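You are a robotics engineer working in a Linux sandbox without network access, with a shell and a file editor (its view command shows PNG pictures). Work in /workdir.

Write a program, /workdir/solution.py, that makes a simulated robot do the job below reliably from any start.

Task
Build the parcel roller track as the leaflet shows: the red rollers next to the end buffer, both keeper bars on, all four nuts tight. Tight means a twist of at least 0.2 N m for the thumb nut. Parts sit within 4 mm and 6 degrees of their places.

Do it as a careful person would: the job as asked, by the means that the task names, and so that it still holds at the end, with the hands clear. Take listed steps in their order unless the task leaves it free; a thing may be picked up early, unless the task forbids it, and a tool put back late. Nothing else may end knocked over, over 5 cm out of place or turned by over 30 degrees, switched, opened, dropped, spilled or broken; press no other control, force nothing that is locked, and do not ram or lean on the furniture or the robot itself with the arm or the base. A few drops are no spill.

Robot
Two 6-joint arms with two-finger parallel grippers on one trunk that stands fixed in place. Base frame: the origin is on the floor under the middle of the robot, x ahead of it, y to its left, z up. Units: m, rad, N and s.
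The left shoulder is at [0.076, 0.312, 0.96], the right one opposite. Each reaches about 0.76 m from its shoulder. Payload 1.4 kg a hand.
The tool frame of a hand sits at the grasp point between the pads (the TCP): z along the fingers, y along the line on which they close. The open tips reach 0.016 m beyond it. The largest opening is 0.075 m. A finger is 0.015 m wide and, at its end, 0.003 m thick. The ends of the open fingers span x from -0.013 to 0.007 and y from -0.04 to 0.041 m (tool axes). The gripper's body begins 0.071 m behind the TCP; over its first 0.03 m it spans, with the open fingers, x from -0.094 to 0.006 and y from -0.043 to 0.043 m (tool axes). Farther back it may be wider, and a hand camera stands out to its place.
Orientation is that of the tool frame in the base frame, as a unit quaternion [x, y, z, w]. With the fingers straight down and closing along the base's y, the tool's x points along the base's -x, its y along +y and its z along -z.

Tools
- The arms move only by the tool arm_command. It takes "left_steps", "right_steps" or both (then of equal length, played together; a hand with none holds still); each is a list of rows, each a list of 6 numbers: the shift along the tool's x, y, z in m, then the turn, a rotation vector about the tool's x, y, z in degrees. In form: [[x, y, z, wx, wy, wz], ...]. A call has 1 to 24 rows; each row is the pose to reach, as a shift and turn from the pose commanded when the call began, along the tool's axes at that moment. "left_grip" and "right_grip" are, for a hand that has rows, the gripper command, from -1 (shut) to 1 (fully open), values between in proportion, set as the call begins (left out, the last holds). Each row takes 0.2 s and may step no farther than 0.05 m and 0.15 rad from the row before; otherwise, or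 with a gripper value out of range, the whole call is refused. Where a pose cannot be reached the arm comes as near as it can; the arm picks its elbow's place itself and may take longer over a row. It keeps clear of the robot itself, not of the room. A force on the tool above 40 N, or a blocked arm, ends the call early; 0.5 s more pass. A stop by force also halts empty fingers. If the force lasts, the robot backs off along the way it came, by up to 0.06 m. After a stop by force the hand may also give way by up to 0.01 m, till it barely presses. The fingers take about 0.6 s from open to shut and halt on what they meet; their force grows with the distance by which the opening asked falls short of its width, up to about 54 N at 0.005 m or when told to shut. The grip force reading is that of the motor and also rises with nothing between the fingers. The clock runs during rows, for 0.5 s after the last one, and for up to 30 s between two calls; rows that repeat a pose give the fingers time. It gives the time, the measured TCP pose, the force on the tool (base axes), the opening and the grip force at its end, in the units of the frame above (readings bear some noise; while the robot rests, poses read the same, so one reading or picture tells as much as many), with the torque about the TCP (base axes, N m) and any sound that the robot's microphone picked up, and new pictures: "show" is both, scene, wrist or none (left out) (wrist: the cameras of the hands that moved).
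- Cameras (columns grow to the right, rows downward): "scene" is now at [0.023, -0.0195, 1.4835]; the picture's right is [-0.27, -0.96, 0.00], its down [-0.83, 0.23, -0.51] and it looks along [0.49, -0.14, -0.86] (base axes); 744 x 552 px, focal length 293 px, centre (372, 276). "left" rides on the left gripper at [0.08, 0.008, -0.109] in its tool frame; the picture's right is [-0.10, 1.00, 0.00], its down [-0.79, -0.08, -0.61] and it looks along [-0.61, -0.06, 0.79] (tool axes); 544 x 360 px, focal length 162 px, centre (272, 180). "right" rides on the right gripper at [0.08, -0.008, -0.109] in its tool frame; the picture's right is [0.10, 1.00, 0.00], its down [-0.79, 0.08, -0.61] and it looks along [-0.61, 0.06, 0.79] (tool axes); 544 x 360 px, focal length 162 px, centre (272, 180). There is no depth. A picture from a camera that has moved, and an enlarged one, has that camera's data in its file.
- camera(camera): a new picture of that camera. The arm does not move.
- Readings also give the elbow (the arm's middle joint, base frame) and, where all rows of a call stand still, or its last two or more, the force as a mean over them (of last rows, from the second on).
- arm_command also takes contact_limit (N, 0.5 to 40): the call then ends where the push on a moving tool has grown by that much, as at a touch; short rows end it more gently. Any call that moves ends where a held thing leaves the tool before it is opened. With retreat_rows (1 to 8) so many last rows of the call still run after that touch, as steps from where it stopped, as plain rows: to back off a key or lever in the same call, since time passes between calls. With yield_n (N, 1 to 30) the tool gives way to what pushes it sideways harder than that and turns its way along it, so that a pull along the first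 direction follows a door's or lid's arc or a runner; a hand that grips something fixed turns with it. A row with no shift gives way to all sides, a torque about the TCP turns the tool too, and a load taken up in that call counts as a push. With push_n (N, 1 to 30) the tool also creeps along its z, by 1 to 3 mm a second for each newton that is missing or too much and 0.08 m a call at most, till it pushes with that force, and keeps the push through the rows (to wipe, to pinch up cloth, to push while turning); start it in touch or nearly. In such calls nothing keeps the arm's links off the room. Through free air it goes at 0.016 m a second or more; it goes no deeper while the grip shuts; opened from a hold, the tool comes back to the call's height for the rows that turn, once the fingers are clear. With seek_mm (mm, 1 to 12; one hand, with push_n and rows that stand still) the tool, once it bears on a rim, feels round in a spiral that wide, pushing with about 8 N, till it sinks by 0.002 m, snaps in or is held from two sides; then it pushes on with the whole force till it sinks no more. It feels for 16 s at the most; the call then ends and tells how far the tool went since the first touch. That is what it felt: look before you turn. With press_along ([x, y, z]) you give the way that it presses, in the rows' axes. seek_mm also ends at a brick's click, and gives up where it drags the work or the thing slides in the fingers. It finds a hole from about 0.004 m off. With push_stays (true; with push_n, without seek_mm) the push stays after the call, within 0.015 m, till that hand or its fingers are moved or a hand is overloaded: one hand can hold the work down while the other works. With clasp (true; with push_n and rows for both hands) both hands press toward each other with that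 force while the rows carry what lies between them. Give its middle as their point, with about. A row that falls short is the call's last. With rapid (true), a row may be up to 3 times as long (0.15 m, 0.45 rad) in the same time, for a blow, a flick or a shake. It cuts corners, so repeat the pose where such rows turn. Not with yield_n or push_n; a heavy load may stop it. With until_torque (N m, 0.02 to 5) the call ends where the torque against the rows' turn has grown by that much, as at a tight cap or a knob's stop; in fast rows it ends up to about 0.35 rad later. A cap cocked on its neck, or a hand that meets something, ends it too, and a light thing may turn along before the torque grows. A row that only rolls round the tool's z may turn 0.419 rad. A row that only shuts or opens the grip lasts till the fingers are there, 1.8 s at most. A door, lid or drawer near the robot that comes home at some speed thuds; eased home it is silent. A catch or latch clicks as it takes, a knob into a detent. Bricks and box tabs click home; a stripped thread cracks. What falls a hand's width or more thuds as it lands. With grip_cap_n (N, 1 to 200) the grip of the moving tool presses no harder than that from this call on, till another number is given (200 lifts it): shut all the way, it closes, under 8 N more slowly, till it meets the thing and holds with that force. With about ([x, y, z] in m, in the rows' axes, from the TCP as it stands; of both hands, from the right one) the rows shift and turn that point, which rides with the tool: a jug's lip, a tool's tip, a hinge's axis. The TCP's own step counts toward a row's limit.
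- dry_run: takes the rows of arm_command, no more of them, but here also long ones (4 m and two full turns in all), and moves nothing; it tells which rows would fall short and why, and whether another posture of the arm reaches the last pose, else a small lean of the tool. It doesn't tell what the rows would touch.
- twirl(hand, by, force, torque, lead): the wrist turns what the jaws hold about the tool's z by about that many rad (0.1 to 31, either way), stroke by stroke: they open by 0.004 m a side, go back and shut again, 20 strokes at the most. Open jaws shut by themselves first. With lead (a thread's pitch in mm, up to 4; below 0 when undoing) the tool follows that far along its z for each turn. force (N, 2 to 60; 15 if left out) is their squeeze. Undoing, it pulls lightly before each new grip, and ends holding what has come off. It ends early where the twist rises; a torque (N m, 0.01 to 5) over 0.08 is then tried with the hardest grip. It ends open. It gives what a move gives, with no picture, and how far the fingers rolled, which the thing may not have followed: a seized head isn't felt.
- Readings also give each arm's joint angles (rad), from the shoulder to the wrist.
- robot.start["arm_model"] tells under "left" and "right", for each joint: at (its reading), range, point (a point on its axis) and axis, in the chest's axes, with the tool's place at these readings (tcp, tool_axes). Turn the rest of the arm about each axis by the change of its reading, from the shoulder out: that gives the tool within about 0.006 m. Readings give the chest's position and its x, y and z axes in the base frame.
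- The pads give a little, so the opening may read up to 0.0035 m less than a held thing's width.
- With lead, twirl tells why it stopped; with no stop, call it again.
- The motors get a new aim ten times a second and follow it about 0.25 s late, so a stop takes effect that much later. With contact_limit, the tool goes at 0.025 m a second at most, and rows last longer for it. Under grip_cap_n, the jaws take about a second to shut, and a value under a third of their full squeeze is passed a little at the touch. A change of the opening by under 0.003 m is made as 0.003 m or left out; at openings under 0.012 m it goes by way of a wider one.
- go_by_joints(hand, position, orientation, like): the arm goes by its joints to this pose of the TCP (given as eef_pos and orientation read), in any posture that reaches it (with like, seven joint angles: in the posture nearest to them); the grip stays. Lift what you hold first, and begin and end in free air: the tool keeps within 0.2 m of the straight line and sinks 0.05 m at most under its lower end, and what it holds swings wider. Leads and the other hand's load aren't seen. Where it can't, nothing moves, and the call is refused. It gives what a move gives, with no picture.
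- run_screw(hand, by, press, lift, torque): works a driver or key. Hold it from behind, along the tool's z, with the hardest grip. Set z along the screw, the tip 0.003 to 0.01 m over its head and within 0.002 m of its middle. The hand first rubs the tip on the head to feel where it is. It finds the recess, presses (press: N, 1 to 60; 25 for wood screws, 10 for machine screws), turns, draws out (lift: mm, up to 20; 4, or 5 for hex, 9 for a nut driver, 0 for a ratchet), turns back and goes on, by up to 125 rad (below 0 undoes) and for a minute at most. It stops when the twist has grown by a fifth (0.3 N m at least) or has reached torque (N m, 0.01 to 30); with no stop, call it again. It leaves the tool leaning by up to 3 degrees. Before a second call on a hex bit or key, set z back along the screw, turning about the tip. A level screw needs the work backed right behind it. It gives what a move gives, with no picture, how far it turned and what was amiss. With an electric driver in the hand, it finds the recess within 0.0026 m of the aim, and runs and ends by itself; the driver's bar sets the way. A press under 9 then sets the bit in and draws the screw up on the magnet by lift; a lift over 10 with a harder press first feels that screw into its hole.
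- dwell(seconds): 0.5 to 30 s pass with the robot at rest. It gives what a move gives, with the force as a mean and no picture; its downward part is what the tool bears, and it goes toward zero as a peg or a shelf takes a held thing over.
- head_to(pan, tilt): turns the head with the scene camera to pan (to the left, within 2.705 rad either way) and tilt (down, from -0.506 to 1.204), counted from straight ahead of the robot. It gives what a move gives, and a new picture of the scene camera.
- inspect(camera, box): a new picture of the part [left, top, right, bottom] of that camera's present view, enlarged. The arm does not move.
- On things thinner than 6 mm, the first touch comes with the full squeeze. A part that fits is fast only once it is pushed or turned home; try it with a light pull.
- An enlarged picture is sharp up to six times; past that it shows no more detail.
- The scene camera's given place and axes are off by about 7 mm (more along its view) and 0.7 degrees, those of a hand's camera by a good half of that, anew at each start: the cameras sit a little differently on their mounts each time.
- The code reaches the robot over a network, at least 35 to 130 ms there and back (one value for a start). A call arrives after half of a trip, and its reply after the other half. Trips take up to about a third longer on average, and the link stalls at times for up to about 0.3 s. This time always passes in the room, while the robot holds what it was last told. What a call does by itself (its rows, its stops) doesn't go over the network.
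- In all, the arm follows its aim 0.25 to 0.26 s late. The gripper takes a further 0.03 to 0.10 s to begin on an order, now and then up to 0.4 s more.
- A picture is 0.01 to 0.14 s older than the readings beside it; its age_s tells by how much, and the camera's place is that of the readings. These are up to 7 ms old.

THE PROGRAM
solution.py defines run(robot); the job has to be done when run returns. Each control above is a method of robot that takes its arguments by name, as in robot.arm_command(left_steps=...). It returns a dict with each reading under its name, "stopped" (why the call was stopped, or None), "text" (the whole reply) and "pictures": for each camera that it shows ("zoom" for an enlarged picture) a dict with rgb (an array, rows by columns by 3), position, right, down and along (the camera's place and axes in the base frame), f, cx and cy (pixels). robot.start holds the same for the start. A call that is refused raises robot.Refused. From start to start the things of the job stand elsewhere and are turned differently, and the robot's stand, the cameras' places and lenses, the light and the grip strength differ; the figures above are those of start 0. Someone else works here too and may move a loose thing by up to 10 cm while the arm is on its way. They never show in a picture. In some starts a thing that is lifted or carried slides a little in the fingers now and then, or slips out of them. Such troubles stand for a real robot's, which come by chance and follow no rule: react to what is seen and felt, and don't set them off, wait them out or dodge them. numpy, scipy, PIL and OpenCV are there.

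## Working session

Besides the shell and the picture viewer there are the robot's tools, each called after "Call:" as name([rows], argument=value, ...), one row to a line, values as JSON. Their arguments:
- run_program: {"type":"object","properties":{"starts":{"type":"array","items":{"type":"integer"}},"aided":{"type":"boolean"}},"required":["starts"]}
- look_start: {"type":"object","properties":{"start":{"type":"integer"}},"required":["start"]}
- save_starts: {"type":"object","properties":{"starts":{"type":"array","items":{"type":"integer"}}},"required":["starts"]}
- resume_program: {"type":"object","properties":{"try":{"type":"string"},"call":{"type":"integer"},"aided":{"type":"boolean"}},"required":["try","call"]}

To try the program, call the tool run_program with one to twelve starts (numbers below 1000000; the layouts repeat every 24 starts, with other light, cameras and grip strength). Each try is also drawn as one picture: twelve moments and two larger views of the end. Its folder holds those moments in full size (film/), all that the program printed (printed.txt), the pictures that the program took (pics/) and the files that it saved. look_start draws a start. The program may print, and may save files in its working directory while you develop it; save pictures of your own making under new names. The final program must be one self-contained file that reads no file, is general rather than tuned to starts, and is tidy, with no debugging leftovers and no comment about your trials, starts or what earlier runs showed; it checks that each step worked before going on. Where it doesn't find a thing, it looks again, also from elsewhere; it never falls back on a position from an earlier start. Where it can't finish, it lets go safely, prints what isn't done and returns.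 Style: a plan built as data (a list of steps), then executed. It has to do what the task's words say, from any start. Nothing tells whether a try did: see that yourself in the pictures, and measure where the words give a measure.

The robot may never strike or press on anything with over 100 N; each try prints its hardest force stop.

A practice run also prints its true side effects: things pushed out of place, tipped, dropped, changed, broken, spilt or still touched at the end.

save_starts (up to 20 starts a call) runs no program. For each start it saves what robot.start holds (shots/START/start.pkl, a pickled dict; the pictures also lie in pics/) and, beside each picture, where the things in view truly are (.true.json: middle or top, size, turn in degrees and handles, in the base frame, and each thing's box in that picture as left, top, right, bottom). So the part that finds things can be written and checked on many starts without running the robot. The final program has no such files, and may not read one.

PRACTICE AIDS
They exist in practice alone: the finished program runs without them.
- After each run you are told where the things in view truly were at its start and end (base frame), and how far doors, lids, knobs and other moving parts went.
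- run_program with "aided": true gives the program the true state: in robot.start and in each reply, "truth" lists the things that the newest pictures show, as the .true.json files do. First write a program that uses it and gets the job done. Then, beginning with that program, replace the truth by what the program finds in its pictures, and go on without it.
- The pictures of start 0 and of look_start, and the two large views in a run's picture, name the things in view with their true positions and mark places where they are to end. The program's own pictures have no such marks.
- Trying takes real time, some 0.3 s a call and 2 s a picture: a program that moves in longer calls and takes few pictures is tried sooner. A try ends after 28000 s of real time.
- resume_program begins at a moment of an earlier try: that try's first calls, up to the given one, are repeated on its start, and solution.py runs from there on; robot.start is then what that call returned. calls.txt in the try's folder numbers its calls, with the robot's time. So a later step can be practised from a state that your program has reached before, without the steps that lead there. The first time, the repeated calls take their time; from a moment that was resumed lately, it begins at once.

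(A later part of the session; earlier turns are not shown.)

Call:
resume_program(try="016_start0", call=488, aided=true)

```text
start 0: the program crashed; ended at 599 s after 6 calls; force stops 0; side effects: none; picture: runs/018_start0/film.png
truly, at the start (base frame, m): steel roller middle [0.572, 0.327, 0.765], turned -100.0 degrees; steel roller middle [0.564, 0.283, 0.765], turned -100.0 degrees; steel roller middle [0.549, 0.194, 0.765], turned -100.0 degrees; steel roller middle [0.611, -0.401, 0.765], turned -77.0 degrees; steel roller middle [0.632, -0.489, 0.765], turned -77.0 degrees; steel roller middle [0.642, -0.533, 0.765], turned -77.0 degrees; brake roller middle [0.556, 0.239, 0.765], turned -100.0 degrees; brake roller middle [0.622, -0.445, 0.765], turned -77.0 degrees; keeper bar middle [0.353, -0.084, 0.748], turned -93.0 degrees; keeper bar middle [0.412, -0.099, 0.748], turned -94.0 degrees; end buffer middle [0.677, -0.297, 0.765], turned -171.0 degrees; thumb nut middle [0.389, 0.169, 0.749], turned -17.0 degrees; thumb nut middle [0.402, 0.253, 0.749], turned -78.0 degrees; thumb nut middle [0.447, -0.409, 0.749], turned -70.0 degrees; thumb nut middle [0.382, -0.408, 0.749], turned -25.0 degrees; pen tray middle [0.02, 0.686, 0.854], turned -44.0 degrees
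truly, at the end (base frame, m): steel roller middle [0.489, -0.032, 0.78], turned -90.0 degrees; steel roller middle [0.488, 0.013, 0.78], turned -90.0 degrees; steel roller middle [0.488, 0.058, 0.78], turned -90.0 degrees; steel roller middle [0.489, -0.166, 0.78], turned -89.0 degrees; steel roller middle [0.489, -0.077, 0.78], turned -90.0 degrees; steel roller middle [0.488, -0.121, 0.78], turned -89.0 degrees; brake roller middle [0.49, -0.211, 0.78], turned -89.0 degrees; brake roller middle [0.49, -0.256, 0.78], turned -90.0 degrees; keeper bar middle [0.563, -0.098, 0.793], turned -90.0 degrees; keeper bar middle [0.412, -0.099, 0.793], turned -90.0 degrees; end buffer middle [0.677, -0.297, 0.765], turned -171.0 degrees; thumb nut middle [0.389, 0.169, 0.749], turned -17.0 degrees; thumb nut middle [0.402, 0.253, 0.749], turned -78.0 degrees; thumb nut middle [0.447, -0.409, 0.749], turned -70.0 degrees; thumb nut middle [0.414, -0.286, 0.81], turned 24.0 degrees; roller rest middle [0.557, 0.261, 0.754], turned -100.0 degrees
['frame', 'steel'] [('rack', 'table'), ('rack', 'table'), ('bar', 'table'), ('bar', 'table'), ('buffer', 'table'), ('nut', 'table'), ('nut', 'table'), ('nut', 'table'), ('nut', 'table'), ('red', 'table'), ('red', 'table')]
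MARK surveyed call 491
Traceback (most recent call last):
  File "solution.py", line 1569, in run
    j.travel({hand:nut_grasp(nut.p+0.03*EZ,0,lean)},opening=NUT_OPENING); look('hover%d'%lean)
                                                                          ~~~~^^^^^^^^^^^^^^^^
  File "solution.py", line 1566, in look
    tr=min((x for x in j.body.reply.get('truth',[]) if x.get('name')=='thumb nut'),key=lambda x:length(np.array(x['middle'])-nut.p),default=None) if isinstance(j.body.reply.get('truth'),list) else j.body.reply.get('truth')
       ~~~^^^^^^^^^^^^^^^^^^^^^^^^^^^^^^^^^^^^^^^^^^^^^^^^^^^^^^^^^^^^^^^^^^^^^^^^^^^^^^^^^^^^^^^^^^^^^^^^^^^^^^^^^^^^^^^^^^^^^^^^^^^^^^^^^^^^^^^
  File "solution.py", line 1566, in <lambda>
    tr=min((x for x in j.body.reply.get('truth',[]) if x.get('name')=='thumb nut'),key=lambda x:length(np.array(x['middle'])-nut.p),default=None) if isinstance(j.body.reply.get('truth'),list) else j.body.reply.get('truth')
                                                                                                                ~^^^^^^^^^^
KeyError: 'middle'
```

```bash
cd /workdir/dev && ls && wc -l p*.py && cat p1_geom.py p2_shape.py p3_parts.py
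```

```text
an1.pkl
an1.py
an2.py
base0.py
builds
cal1.py
cal2.pkl
cal2.py
cal3.py
col.py
dry.py
e1.py
e10.py
e11.py
e12.py
e2.py
e3.py
e4.py
e5.py
e6.py
e7.py
e8.py
e9.py
kin0.py
lib.py
mk.sh
models0.py
mont.py
old
p1_geom.py
p2_shape.py
p3_parts.py
p4_see.py
p5_arm.py
p6_robot.py
p7_scene.py
p8_moves.py
p9_job.py
replay.py
t_a.py
t_b.py
t_plan.py
t_survey.py
x0.py
   68 p1_geom.py
  158 p2_shape.py
  107 p3_parts.py
  236 p4_see.py
   60 p5_arm.py
  143 p6_robot.py
  247 p7_scene.py
  192 p8_moves.py
  308 p9_job.py
 1519 total
import cv2
import numpy as np
from scipy.spatial.transform import Rotation

MM = 0.001
DEG = np.pi / 180
EX, EY, EZ = np.eye(3)
HANDS = ("left", "right")


# ---------------------------------------------------------------- rigid motions (4 x 4 matrices)

def unit(v):
    v = np.asarray(v, float)
    return v / np.maximum(np.linalg.norm(v, axis=-1, keepdims=True), 1e-12)


def turn(rotvec):
    return Rotation.from_rotvec(rotvec).as_matrix()


def turn_of(R):
    return Rotation.from_matrix(R[:3, :3]).as_rotvec()


def pose(p=(0, 0, 0), R=np.eye(3)):
    T = np.eye(4)
    T[:3, :3], T[:3, 3] = R[:3, :3], p
    return T


def flat_pose(p, yaw):
    return pose(p, turn(EZ * yaw))


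def inv(T):
    return pose(-T[:3, :3].T @ T[:3, 3], T[:3, :3].T)


def apply(T, points):
    return np.asarray(points, float) @ T[:3, :3].T + T[:3, 3]


def shifted(T, shift):
    return pose(T[:3, 3] + shift, T)


def nudged(T, step):
    """T shifted by step[:3] and turned about its own origin by step[3:], both in the outer axes."""
    return pose(T[:3, 3] + step[:3], turn(step[3:]) @ T[:3, :3])


def gap(A, B):
    """The step that takes pose A to pose B."""
    return np.r_[B[:3, 3] - A[:3, 3], turn_of(B[:3, :3] @ A[:3, :3].T)]


def yaw_of(T):
    return np.arctan2(T[1, 0], T[0, 0])


def wrap(angle, period=2 * np.pi):
    return (angle + period / 2) % period - period / 2


def length(v):
    return float(np.linalg.norm(v))


# ---------------------------------------------------------------- shapes

TABLE, BLUE, YELLOW, WOOD, RED, STEEL, BLACK, HOLE, HAND = range(9)


class Shape:
    """A rigid thing made of convex blocks and round pieces, with points along its edges (sizes given in mm)."""

    SPACING = 1.5 * MM
    FACES = 10

    def __init__(self):
        self.planes, self.block_colours, self.rounds, self.holes = [], [], [], []
        self.points, self.tangents, self.corners = [], [], []

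    def line(self, a, b):
        n = max(1, int(length(b - a) / self.SPACING))
        self.points.append(a + np.outer((np.arange(n) + 0.5) / n, b - a))
        self.tangents.append(np.tile(unit(b - a), (n, 1)))

    def circle(self, centre, axis, radius):
        e1 = unit(np.cross(axis, EX if abs(axis[0]) < 0.9 else EY))
        e2 = np.cross(axis, e1)
        a = np.linspace(0, 2 * np.pi, max(24, int(radius * 2 * np.pi / MM)), endpoint=False)[:, None]
        self.points.append(centre + radius * (np.cos(a) * e1 + np.sin(a) * e2))
        self.tangents.append(np.cos(a) * e2 - np.sin(a) * e1)

    def block(self, colour, near, far, edges_above=-np.inf):
        """The convex body between two matching polygons; edges that lie wholly below edges_above are not used."""
        near, far = np.array(near, float) * MM, np.array(far, float) * MM
        n, middle = len(near), (near.mean(0) + far.mean(0)) / 2
        faces = [near[:3], far[:3]] + [np.array([near[i], near[(i + 1) % n], far[i]]) for i in range(n)]
        planes = []
        for a, b, c in faces:
            normal = unit(np.cross(b - a, c - a))
            normal *= np.sign(normal @ (a - middle))
            planes.append(np.r_[normal, normal @ a])
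        self.planes.append(planes + planes[:1] * (self.FACES - len(planes)))
        self.block_colours.append(colour)
        self.corners += [near, far]
        for i in range(n):
            for a, b in ((near[i], near[i - 1]), (far[i], far[i - 1]), (near[i], far[i])):
                if max(a[2], b[2]) > edges_above * MM:
                    self.line(a, b)

    def wall(self, colour, outline, y, edges_above=-np.inf):
        """An outline in x and z, drawn out from y[0] to y[1]."""
        self.block(colour, *([(x, side, z) for x, z in outline] for side in y), edges_above)

    def box(self, colour, x, y, z, edges_above=-np.inf):
        self.wall(colour, [(x[0], z[0]), (x[1], z[0]), (x[1], z[1]), (x[0], z[1])], y, edges_above)

    def round(self, colour, a, b, radius, end_radius=None, rims=(True, True)):
        a, b = np.array(a, float) * MM, np.array(b, float) * MM
        radii = radius * MM, (end_radius or radius) * MM
        self.rounds.append((a, b, *radii, colour))
        self.corners += [np.array([p + s * max(radii) for p in (a, b) for s in (-1, 1)])]
        for centre, r, wanted in zip((a, b), radii, rims):
            if wanted:
                self.circle(centre, unit(b - a), r)

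    def hole(self, centre, radius):
        """The mouth of a hole along z."""
        self.holes.append((np.array(centre, float) * MM, radius * MM))
        self.circle(self.holes[-1][0], EZ, radius * MM)

    def done(self):
        self.planes = np.array(self.planes).reshape(-1, self.FACES, 4)
        self.block_colours = np.array(self.block_colours, int)
        self.points, self.tangents = np.vstack(self.points), np.vstack(self.tangents)
        corners = np.vstack(self.corners)
        self.low, self.high = corners.min(0), corners.max(0)
        return self

    def edges(self, eye):
        """Points and tangents of all edges, with the outlines of the round pieces as seen from eye."""
        points, tangents = [self.points], [self.tangents]
        for a, b, r0, r1, _ in self.rounds:
            axis = unit(b - a)
            out = eye - a - axis * ((eye - a) @ axis)
            along = (eye - a) @ axis / length(b - a)
            cos = (r0 + (r1 - r0) * along) / max(length(out), 1e-9)
            n = int(length(b - a) / self.SPACING)
            if abs(cos) < 1 and n:
                for side in (-1, 1):
                    radial = unit(out) * cos + side * np.cross(axis, unit(out)) * np.sqrt(1 - cos ** 2)
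                    p, q = a + r0 * radial, b + r1 * radial
                    points.append(p + np.outer((np.arange(n) + 0.5) / n, q - p))
                    tangents.append(np.tile(unit(q - p), (n, 1)))
        return np.vstack(points), np.vstack(tangents)

    def cast(self, eye, rays):
        """Where the rays from eye first meet the shape: distance, colour and normal."""
        depth, colour, normal = np.full(len(rays), np.inf), np.zeros(len(rays), int), np.zeros((len(rays), 3))
        safe = np.where(np.abs(rays) < 1e-9, 1e-9, rays)
        t0, t1 = (self.low - eye) / safe, (self.high - eye) / safe
        near = np.flatnonzero(np.maximum(np.minimum(t0, t1).max(1), 0) <= np.maximum(t0, t1).min(1) + 1e-6)
        if not len(near):
            return depth, colour, normal
        d, rows = rays[near], np.arange(len(near))

        def keep(t, c, n):
            better = t < depth[near]
            i = near[better]
            depth[i], colour[i], normal[i] = t[better], np.broadcast_to(c, t.shape)[better], n[better]

        if len(self.planes):
            normals = self.planes[..., :3].transpose(1, 0, 2)
            room = (self.planes[..., 3] - self.planes[..., :3] @ eye).T[:, None, :].astype(np.float32)
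            speed = (d @ normals.transpose(0, 2, 1)).astype(np.float32)
            t = room / np.where(np.abs(speed) < 1e-9, 1e-9, speed)
            entries = np.where(speed <= -1e-9, t, -np.inf)
            enter, leave = entries.max(0), np.where(speed > -1e-9, t, np.inf).min(0)
            enter = np.where((enter < leave) & (enter > 0), enter, np.inf)
            block = enter.argmin(1)
            keep(enter[rows, block], self.block_colours[block], normals[entries[:, rows, block].argmax(0), block])
        for a, b, r0, r1, c in self.rounds:
            axis, size, o = unit(b - a), length(b - a), eye - a
            slope, oa, da = (r1 - r0) / size, o @ axis, d @ axis
            oc, dc, r = o - oa * axis, d - np.outer(da, axis), r0 + slope * oa
            qa, qb, qc = (dc ** 2).sum(1) - (slope * da) ** 2, dc @ oc - r * slope * da, oc @ oc - r ** 2
            disc = qb ** 2 - qa * qc
            t = (-qb - np.sqrt(np.maximum(disc, 0))) / np.where(np.abs(qa) < 1e-12, 1e-12, qa)
            h = oa + t * da
            keep(np.where((disc > 0) & (t > 0) & (h >= 0) & (h <= size), t, np.inf), c,
                 unit(unit(oc + t[:, None] * dc) - slope * axis))
            if not 0 <= oa <= size:
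                level, radius, facing = (0, r0, -axis) if oa < 0 else (size, r1, axis)
                t = (level - oa) / np.where(np.abs(da) < 1e-9, 1e-9, da)
                inside = np.linalg.norm(oc + t[:, None] * dc, axis=1) < radius
                keep(np.where(inside & (t > 0), t, np.inf), c, np.tile(facing, (len(d), 1)))
        hit = near[np.isfinite(depth[near])]
        for centre, radius in self.holes:
            spot = eye + rays[hit] * depth[hit, None] - centre
            colour[hit[(np.hypot(spot[:, 0], spot[:, 1]) < radius) & (np.abs(spot[:, 2]) < 0.2 * MM)]] = HOLE
        return depth, colour, normal

    def distance(self, points):
        """About how far each point is outside the shape (below 0: inside)."""
        best = np.full(len(points), np.inf)
        if len(self.planes):
            best = (self.planes[..., :3] @ points.T - self.planes[..., 3:]).max(1).min(0)
        for a, b, r0, r1, _ in self.rounds:
            along = (points - a) @ unit(b - a)
            out = np.linalg.norm(points - a - np.outer(along, unit(b - a)), axis=1) - max(r0, r1)
            best = np.minimum(best, np.maximum(out, np.maximum(-along, along - length(b - a))))
        return best

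    def comb(self, colour, x, y, z, slots, slot_width, slot_floor, bevel):
        """A rail along x with bevelled slots across its top."""
        self.box(colour, x, y, (z[0], slot_floor), z[0])
        ends = [x[0]] + [s + side * slot_width / 2 for s in slots for side in (-1, 1)] + [x[1]]
        for a, b in zip(ends[::2], ends[1::2]):
            rise = [(b, z[1])] if b == x[1] else [(b, z[1] - bevel[1]), (b - bevel[0], z[1])]
            fall = [(a, z[1])] if a == x[0] else [(a + bevel[0], z[1]), (a, z[1] - bevel[1])]
            self.wall(colour, [(a, slot_floor), (b, slot_floor)] + rise + fall, y, slot_floor)


# ---------------------------------------------------------------- the kit (sizes in mm)

SLOTS = -171.5 + 45 * np.arange(8)          # along the frame, towards the end buffer
STUDS = (-201, 173)
RAIL_Y, RAIL_TOP, SLOT_FLOOR, AXLE_Z, STUD_TOP = 75, 45, 36, 40, 74
PIN_X, PIN_Y, PIN_TOP, TIE_TOP = 201.3, 35, 58, 30
TIES = ((-214, -189, 18), (-26.5, -1.5, 18), (188.5, 214, TIE_TOP))
RACK_SLOTS, RACK_AXLE_Z = 45 * (np.arange(4) - 1.5), 24.7
BAR_HOLE = 187


def frame_shape():
    s = Shape()
    for side in (-1, 1):
        y = side * RAIL_Y
        s.comb(BLUE, (-214, 214), (y - 8, y + 8), (4, RAIL_TOP), SLOTS, 9, SLOT_FLOOR, (2, 2))
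        for x in STUDS:
            s.round(STEEL, (x, y, RAIL_TOP), (x, y, STUD_TOP - 0.5), 2.9, rims=(False, False))
        s.round(STEEL, (PIN_X, side * PIN_Y, TIE_TOP), (PIN_X, side * PIN_Y, PIN_TOP - 1), 4, rims=(False, False))
    for *x, top in TIES:
        s.box(BLUE, x, (8 - RAIL_Y, RAIL_Y - 8), (4, top), 4)
    return s.done()


def rack_shape():
    s = Shape()
    s.box(WOOD, (-84, 84), (-69, 69), (0, 6), 0)
    for y in ((-83, -69), (69, 83)):
        s.comb(WOOD, (-84, 84), y, (0, 28), RACK_SLOTS, 10, 20.7, (1.5, 1.5))
    return s.done()


def roller_shape(colour):
    s = Shape()
    s.round(colour, (0, -61.2, 0), (0, 61.2, 0), 14.1)
    for side in (-1, 1):
        s.round(BLACK, (0, side * 61.2, 0), (0, side * 64.6, 0), 14.1, 12.7, rims=(False, True))
        s.round(STEEL, (0, side * 64.6, 0), (0, side * 81.7, 0), 3.8, rims=(False, True))
    return s.done()


def bar_shape():
    s = Shape()
    s.box(YELLOW, (-198, 198), (-8, 8), (-8, 8))
    for x in (-BAR_HOLE, BAR_HOLE):
        s.hole((x, 0, 8), 3.5)
    return s.done()


def buffer_shape():
    s = Shape()
    s.box(BLACK, (-11, 11), (-50, 50), (-25, 25))
    for y in (-PIN_Y, PIN_Y):
        s.hole((0, y, 25), 4.5)
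    return s.done()


def nut_shape():
    s = Shape()
    s.round(BLACK, (0, 0, -6), (0, 0, 9), 13.3, rims=(False, True))
    s.hole((0, 0, 9), 3.2)
    return s.done()


# A finger of a shut hand, in the tool's axes: at each z, its span in x and in y.
FINGER = np.array([(16, 6.4, -5.7, 0.1, 2.8), (-10.4, 6.4, -29.3, 1, 7.5), (-46.9, 7.4, -52.4, 2.4, 21.8),
                   (-65.2, 4.3, -52.1, 3.3, 29.4)])


def finger_shape(side):
    sections = [[(x, side * y, z) for x, y in ((near, pad), (far, pad), (far, back), (near, back))]
                for z, near, far, pad, back in FINGER]
    s = Shape()
    for a, b in zip(sections, sections[1:]):
        s.block(HAND, a, b)
    return s.done()


def gripper_shape():
    s = Shape()
    s.box(HAND, (-96, 8), (-50, 50), (-101, -64))
    s.round(HAND, (-44, 0, -101), (-44, 0, -210), 40)
    return s.done()


def finger_skin():
    points = []
    for z in np.r_[16:-12:-4, -16:-66:-8]:
        near, far, pad, back = (np.interp(-z, -FINGER[:, 0], column) for column in FINGER.T[1:])
        points += [(x, y, z) for x in np.linspace(near, far, 8) for y in (pad, back)]
    return np.array(points) * MM


def hand_skin(opening):
    """Points all over the parts of a hand that come near the work: fingers, gripper and camera."""
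    finger = FINGER_SKIN + EY * opening / 2
    return np.vstack([finger, finger * (1, -1, 1), GRIPPER_SKIN])


FINGER_SKIN = finger_skin()
GRIPPER_SKIN = MM * np.array([(x, y, -70) for x in range(-96, 9, 13) for y in range(-45, 46, 15)]
                             + [(x, y, z) for x, z in ((96, -97), (80, -109), (110, -115)) for y in range(-30, 31, 10)])
SHAPES = {"frame": frame_shape(), "rack": rack_shape(), "steel": roller_shape(STEEL), "red": roller_shape(RED),
          "bar": bar_shape(), "buffer": buffer_shape(), "nut": nut_shape(), "hand": gripper_shape()}
FINGERS = {side: finger_shape(side) for side in (-1, 1)}
```

```bash
cd /workdir/dev && cat p4_see.py p5_arm.py
```

```text
# ---------------------------------------------------------------- pictures and the fit of shapes to them

class Thing:
    """Something with a pose T, and mostly a shape. It moves with its parent: the table, a rack, the frame or a hand."""

    def __init__(self, kind, T, parent=None, shape=None):
        self.kind, self.shape = kind, shape or SHAPES.get(kind)
        self.parent, self.local, self.grips = None, None, {}
        self.seen, self.sought, self.cov = 0, 0, None
        self.put(T, parent)

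    def put(self, T, parent=None):
        self.parent = parent or self.parent
        self.local = inv(self.parent.T) @ T if self.parent else T

    @property
    def T(self):
        return self.parent.T @ self.local if self.parent else self.local

    @property
    def p(self):
        return self.T[:3, 3]

    @property
    def line(self):
        """The thing itself and all that it rides on."""
        return [self] + (self.parent.line if self.parent else [])

    def hold(self, hands):
        """Notes the poses of the hands that grip it, in its own axes."""
        self.grips = {hand: inv(self.T) @ hand.T for hand in hands}

    def follow(self):
        """Takes the pose that agrees best with where the hands that grip it are now."""
        marks = 0.01 * np.vstack([np.eye(3), -np.eye(3)])
        own = np.vstack([apply(G, marks) for G in self.grips.values()])
        now = np.vstack([apply(hand.T, marks) for hand in self.grips])
        R = Rotation.align_vectors(now - now.mean(0), own - own.mean(0))[0].as_matrix()
        self.put(pose(now.mean(0) - R @ own.mean(0), R))

    @property
    def share(self):
        """The share of its visible edges that the last fit found where they should be."""
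        return self.seen / max(self.sought, 1)


def told_pose(shot):
    axes = np.array([shot["right"], shot["down"], shot["along"]], float).T
    return pose(shot["position"], Rotation.from_matrix(axes).as_matrix())


def table_colour(rgb):
    x = rgb[::3, ::3].reshape(-1, 3).astype(float) + 1
    green = (x[:, 1] > 1.12 * x[:, 0]) & (x[:, 1] > 1.04 * x[:, 2]) & (x[:, 1] < 1.35 * x[:, 2]) & (x[:, 1] > 50)
    return np.median(x[green], 0) if green.mean() > 0.02 else None


def likeness(rgb, green):
    """For each colour in the last axis: how much it looks like TABLE, BLUE, ... (0 to 1), judged against the table."""
    def over(x, edge, width):
        return np.clip((x - edge) / width + 0.5, 0, 1)

    log = np.log((rgb + 4) / (green + 4))
    a, b, light = log[..., 0] - log[..., 1], log[..., 2] - log[..., 1], log.mean(-1)
    blue = over(b - a, 0.3, 0.2)
    red = over(a, 0.72, 0.2)
    yellow = over(-b - a, 0.05, 0.2) * over(-b, 0.3, 0.15)
    wood = over(a - b, 0.3, 0.15) * over(a, 0.22, 0.1) * (1 - yellow) * (1 - red)
    table = over(-np.hypot(a, b), -0.15, 0.1) * over(light, -1.1, 0.3)
    plain = (1 - blue) * (1 - red) * (1 - yellow)
    steel = plain * over(light, -0.8, 0.3) * (1 - 0.7 * table) * (1 - 0.7 * wood)
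    black = plain * over(-light, 0.45, 0.25) * (1 - 0.7 * table)
    return np.stack([table, blue, yellow, wood, red, steel, black, over(-light, 0, 0.4), black], -1)


class Picture:
    def __init__(self, shot, camera, green):
        self.camera = camera
        self.rgb = shot["rgb"][..., :3].astype(np.float32)
        self.f, self.centre = shot["f"], np.array([shot["cx"], shot["cy"]], float)
        self.size = np.array(self.rgb.shape[1::-1])
        self.green = green
        self.blurred = {}

    def project(self, points):
        """Pixels of points that are given in the camera's axes."""
        return self.centre + self.f * points[..., :2] / np.maximum(points[..., 2:], 1e-3)

    def rays(self, pixels):
        pixels = np.asarray(pixels, float)
        return unit(np.concatenate([(pixels - self.centre) / self.f, np.ones_like(pixels[..., :1])], -1))

    def sample(self, pixels, scale):
        if scale not in self.blurred:
            self.blurred[scale] = cv2.GaussianBlur(self.rgb, (0, 0), 0.6 * scale)
        grid = (pixels - 0.5).astype(np.float32)
        return cv2.remap(self.blurred[scale], grid, None, cv2.INTER_LINEAR, borderMode=cv2.BORDER_REPLICATE)

    def place(self, things):
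        """The things' shapes with their poses in the camera's axes."""
        view = inv(self.camera.T)
        return [(thing.shape, view @ thing.T) for thing in things]


def cast(placed, rays):
    """First hits of the camera's rays on (shape, pose in the camera's axes) pairs: depth, colour, normal."""
    depth, colour, normal = np.full(len(rays), np.inf), np.full(len(rays), TABLE), np.zeros((len(rays), 3))
    for shape, T in placed:
        t, c, n = shape.cast(inv(T)[:3, 3], rays @ T[:3, :3])
        better = t < depth
        depth[better], colour[better], normal[better] = t[better], c[better], n[better] @ T[:3, :3].T
    return depth, colour, normal


def visible_edges(picture, placed, wanted, scale, most=400):
    """Edge points of placed[i], i in wanted, that the picture should show, with the colours on their two sides."""
    owner, local, seen_at, across = [], [], [], []
    for i in wanted:
        shape, T = placed[i]
        points, tangents = shape.edges(inv(T)[:3, 3])
        X = apply(T, points)
        pixels = picture.project(X)
        run = picture.project(X + MM * tangents @ T[:3, :3].T) - pixels
        speed = np.linalg.norm(run, axis=1)
        ok = np.flatnonzero((X[:, 2] > 0.02) & (speed > 0.2 * picture.f * MM / np.maximum(X[:, 2], 0.02))
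                            & np.all((pixels > 4 * scale) & (pixels < picture.size - 4 * scale), 1))
        steps = np.cumsum(np.minimum(speed[ok] * Shape.SPACING / MM, 3 * scale))
        if len(ok):
            ok = ok[np.unique((steps / max(3 * scale, steps[-1] / (3 * most))).astype(int), return_index=True)[1]]
        owner.append(np.full(len(ok), i))
        local.append(points[ok])
        seen_at.append(X[ok])
        across.append(unit(run[ok][:, ::-1] * [1, -1]))
    owner, local, X, across = (np.concatenate(v) for v in (owner, local, seen_at, across))
    ok = cast(placed, unit(X))[0] > np.linalg.norm(X, axis=1) - 0.4 * MM
    owner, local, X, across = owner[ok], local[ok], X[ok], across[ok]
    offsets = np.array([-2.2 * scale, -0.1, 0.1, 2.2 * scale])[:, None, None]
    depth, colour, normal = cast(placed, picture.rays(picture.project(X) + offsets * across).reshape(-1, 3))
    depth, colour, normal = depth.reshape(4, -1), colour.reshape(4, -1), normal.reshape(4, -1, 3)
    rise = (normal[3] - normal[0]) @ picture.camera.T[2, :3]
    finger = np.array([shape in FINGERS.values() for shape, _ in placed])[owner]
    plain = (colour[0] == colour[1]) & (colour[2] == colour[3]) & (finger | np.all(colour != HAND, 0))
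    crease = ((normal[1] * normal[2]).sum(1) < 0.9) & (np.abs(rise) > 0.5) & (colour[0] != STEEL) & ~finger
    ok = plain & ((colour[0] != colour[3]) | crease)
    sign = np.where(colour[0] == colour[3], np.sign(rise), 0) + (colour[0] == HOLE) - 1 * (colour[3] == HOLE)
    return owner[ok], local[ok], X[ok], across[ok], colour[0][ok], colour[3][ok], sign[ok]


def find_edges(picture, pixels, across, before, after, sign, scale, reach):
    """Searches across each expected edge for a step between its two colours. Gives pixels and which were found."""
    reach = np.broadcast_to(reach, len(pixels))[:, None]
    n = int(np.ceil(reach.max() / scale * 2))
    offsets = np.arange(-n - 6, n + 7) * scale / 2
    line = pixels[:, None] + offsets[:, None] * across[:, None]
    side = (across[:, ::-1] * [1, -1])[:, None] * scale
    profile = sum(picture.sample(line + k * side, scale) for k in (-1, 0, 1)) / 3
    like = likeness(profile, picture.green)
    root = np.sqrt(profile + 4)
    step = root[:, 7:-3] - root[:, 3:-7]
    strength = np.where(sign[:, None] == 0, np.linalg.norm(step, axis=2), step.sum(2) * sign[:, None] / 1.73)
    rows = np.arange(len(pixels))
    gate = like[rows, 1:-11, before] * like[rows, 11:-1, after]
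    lower, middle, upper = strength[:, :-2], strength[:, 1:-1], strength[:, 2:]
    peak = (middle >= lower) & (middle > upper) & (middle > 0.3) & (gate > 0.2) & (np.abs(offsets[6:-6]) <= reach)
    score = peak * gate * middle / (middle + 1.5) * np.exp(-0.5 * (offsets[6:-6] / (0.7 * reach)) ** 2)
    best = score.argmax(1)
    lower, middle, upper = lower[rows, best], middle[rows, best], upper[rows, best]
    fine = np.clip((upper - lower) / np.maximum(2 * (2 * middle - lower - upper), 1e-6), -0.5, 0.5)
    return pixels + (offsets[6 + best] + fine * scale / 2)[:, None] * across, score[rows, best] > 0


def fit(pictures, things, doubts, slack, wanted=None):
    """Moves all that is in doubt (things, cameras, what carries them) until the things' edges match the pictures.

    doubts tells how far each may be off, in shifts and turns along its own axes; slack, how far (rad) each round
    searches. Only the edges of the wanted things count (left out: all but the robot); the others just hide.
    """
    free = list(doubts)
    prior = [thing.local for thing in free]
    weight = 1 / np.square(np.concatenate([doubts[thing] for thing in free]))
    wanted = wanted or [thing for thing in things if thing.kind not in ("hand", "finger")]
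    indices = [things.index(thing) for thing in wanted]

    def misses(picture, owner, local, found, across, moves):
        stack, camera = np.array([thing.T for thing in things])[owner], picture.camera.T
        points = np.einsum("nij,nj->ni", stack[:, :3, :3], local) + stack[:, :3, 3]
        X = apply(inv(camera), points)
        z = np.maximum(X[:, 2], 1e-3)
        pull = np.c_[across, -(across * X[:, :2]).sum(1) / z] * (picture.f / z)[:, None] @ camera[:3, :3].T
        J = np.zeros((len(X), len(weight)))
        for k, thing in enumerate(free):
            rows, T = np.flatnonzero(moves[owner, k]), thing.T
            own = pull[rows] @ T[:3, :3] * moves[owner[rows], k, None]
            J[rows, 6 * k:6 * k + 6] = np.c_[own, np.cross(apply(inv(T), points[rows]), own)]
        return ((found - picture.project(X)) * across).sum(1), J

    for angle in slack:
        matches, sought = [], np.zeros(len(things), int)
        for picture in pictures:
            scale = int(np.clip(angle * picture.f / 12, 1, 3))
            owner, local, X, across, *looks = visible_edges(picture, picture.place(things), indices, scale)
            if len(owner):
                reach = np.maximum(3, angle * picture.f * np.clip(0.18 / X[:, 2], 1, 3))
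                found, ok = find_edges(picture, picture.project(X), across, *looks, scale, reach)
                moves = np.array([[(f in thing.line) - (f in picture.camera.line) for f in free] for thing in things])
                matches.append((picture, reach[ok], owner[ok], local[ok], found[ok], across[ok], moves))
                sought += np.bincount(owner, minlength=len(things))
        for narrowing in (0.6, 0.4, 0.25, 0.15, 0.1):
            offs = [inv(thing.local) @ P for thing, P in zip(free, prior)]
            pull = weight * np.concatenate([np.r_[off[:3, 3], turn_of(off)] for off in offs])
            normal, seen = np.diag(weight), np.zeros(len(things), int)
            for picture, reach, *match in matches:
                miss, J = misses(picture, *match)
                width = np.maximum(0.6, narrowing * reach)
                w = 0.1 / width ** 2 / (1 + (miss / width) ** 2) ** 2
                normal += J.T @ (J * w[:, None])
                pull += J.T @ (w * miss)
                seen += np.bincount(match[0][np.abs(miss) < np.maximum(1.5, 0.3 * reach)], minlength=len(things))
            for thing, step in zip(free, np.linalg.solve(normal, pull).reshape(-1, 6)):
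                thing.local = thing.local @ pose(step[:3], turn(step[3:]))
    for i in indices:
        things[i].seen, things[i].sought = seen[i], sought[i]
    cov = np.linalg.inv(normal)
    for k, thing in enumerate(free):
        thing.cov = cov[6 * k:6 * k + 6, 6 * k:6 * k + 6]
    return seen.sum() / max(sought.sum(), 1)


def doubt(shift, angle):
    """Doubt along and about a thing's x, y and z, given in mm and degrees."""
    return np.maximum(np.r_[np.broadcast_to(shift, 3) * MM, np.broadcast_to(angle, 3) * DEG], 1e-6)


def flat_doubt(shift, angle):
    return doubt((shift, shift, 0), (0, 0, angle))


# ---------------------------------------------------------------- an arm's kinematics

def skew(v):
    return np.array([[0, -v[2], v[1]], [v[2], 0, -v[0]], [-v[1], v[0], 0]])


class Chain:
    """Forward and inverse kinematics from the arm model that the robot gives at the start."""

    STRAIGHT = np.array([0, 1, 0, 0, 1, 0]) * np.pi / 2     # the arm points ahead, level

    def __init__(self, start, side):
        model = start["arm_model"][side]
        chest = pose(start["chest position"], np.array(start["chest axes"]).T)
        self.joints = [i for i, (low, high) in enumerate(model["range"]) if high > low]
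        self.rest = np.array(model["at"])[self.joints]
        self.low, self.high = np.array(model["range"])[self.joints].T
        self.points = apply(chest, model["point"])[self.joints]
        self.axes = unit(np.array(model["axis"])[self.joints] @ chest[:3, :3].T)
        self.tool = chest @ pose(model["tcp"], Rotation.from_matrix(np.array(model["tool_axes"]).T).as_matrix())
        self.tool, self.points, self.axes = self.posture(self.STRAIGHT)
        self.rest = self.STRAIGHT
        self.base, self.shoulder, elbow, self.wrist, yaw_point, roll_point = self.points
        self.crossing = np.array([yaw_point[0], self.base[1], roll_point[2]])
        self.sense = np.round((self.axes * [EZ, EY, EY, EY, EZ, EX]).sum(1))
        self.upper, self.lower = (complex(*v[::2]) for v in (elbow - self.shoulder, self.wrist - elbow))

    def posture(self, q):
        """The tool's pose, and each joint's point and axis."""
        R, t, points, axes = np.eye(3), np.zeros(3), [], []
        for point, axis, spin in zip(self.points, self.axes, turn(self.axes * (q - self.rest)[:, None])):
            points.append(R @ point + t)
            axes.append(R @ axis)
            R = R @ spin
            t = points[-1] - R @ point
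        return pose(t, R) @ self.tool, np.array(points), np.array(axes)

    def jacobian(self, q):
        T, points, axes = self.posture(q)
        return np.vstack([np.cross(axes, T[:3, 3] - points).T, axes.T])

    def solve(self, T):
        """The joint angles for a tool pose, and the room left (m of reach; 10 degrees of a joint count as 0.03)."""
        moved = T @ inv(self.tool)
        crossing = apply(moved, self.crossing)
        swing = np.arctan2(*(crossing - self.base)[1::-1])
        R = turn(-EZ * swing) @ moved[:3, :3]
        pitch, roll = np.arctan2(-R[2, 0], R[0, 0]), np.arctan2(-R[1, 2], R[1, 1])
        side = np.arcsin(np.clip(R[1, 0], -1, 1))
        out = length((crossing - self.base)[:2]) - (self.shoulder - self.base)[0]
        span = complex(out, crossing[2] - self.shoulder[2])
        span -= complex(*(self.crossing - self.wrist)[::2]) * np.exp(-1j * pitch)
        a, b = abs(self.upper), abs(self.lower)
        bend = np.arccos(np.clip((abs(span) ** 2 - a * a - b * b) / (2 * a * b), -1, 1))
        lift = np.angle(span / (a + b * np.exp(-1j * bend)))
        shoulder, elbow = np.angle(self.upper) - lift, bend + np.angle(self.lower / self.upper)
        q = self.STRAIGHT + self.sense * [swing, shoulder, elbow, pitch - shoulder - elbow, side, roll]
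        return q, min(a + b - abs(span), 0.17 * np.minimum(q - self.low, self.high - q).min())
```

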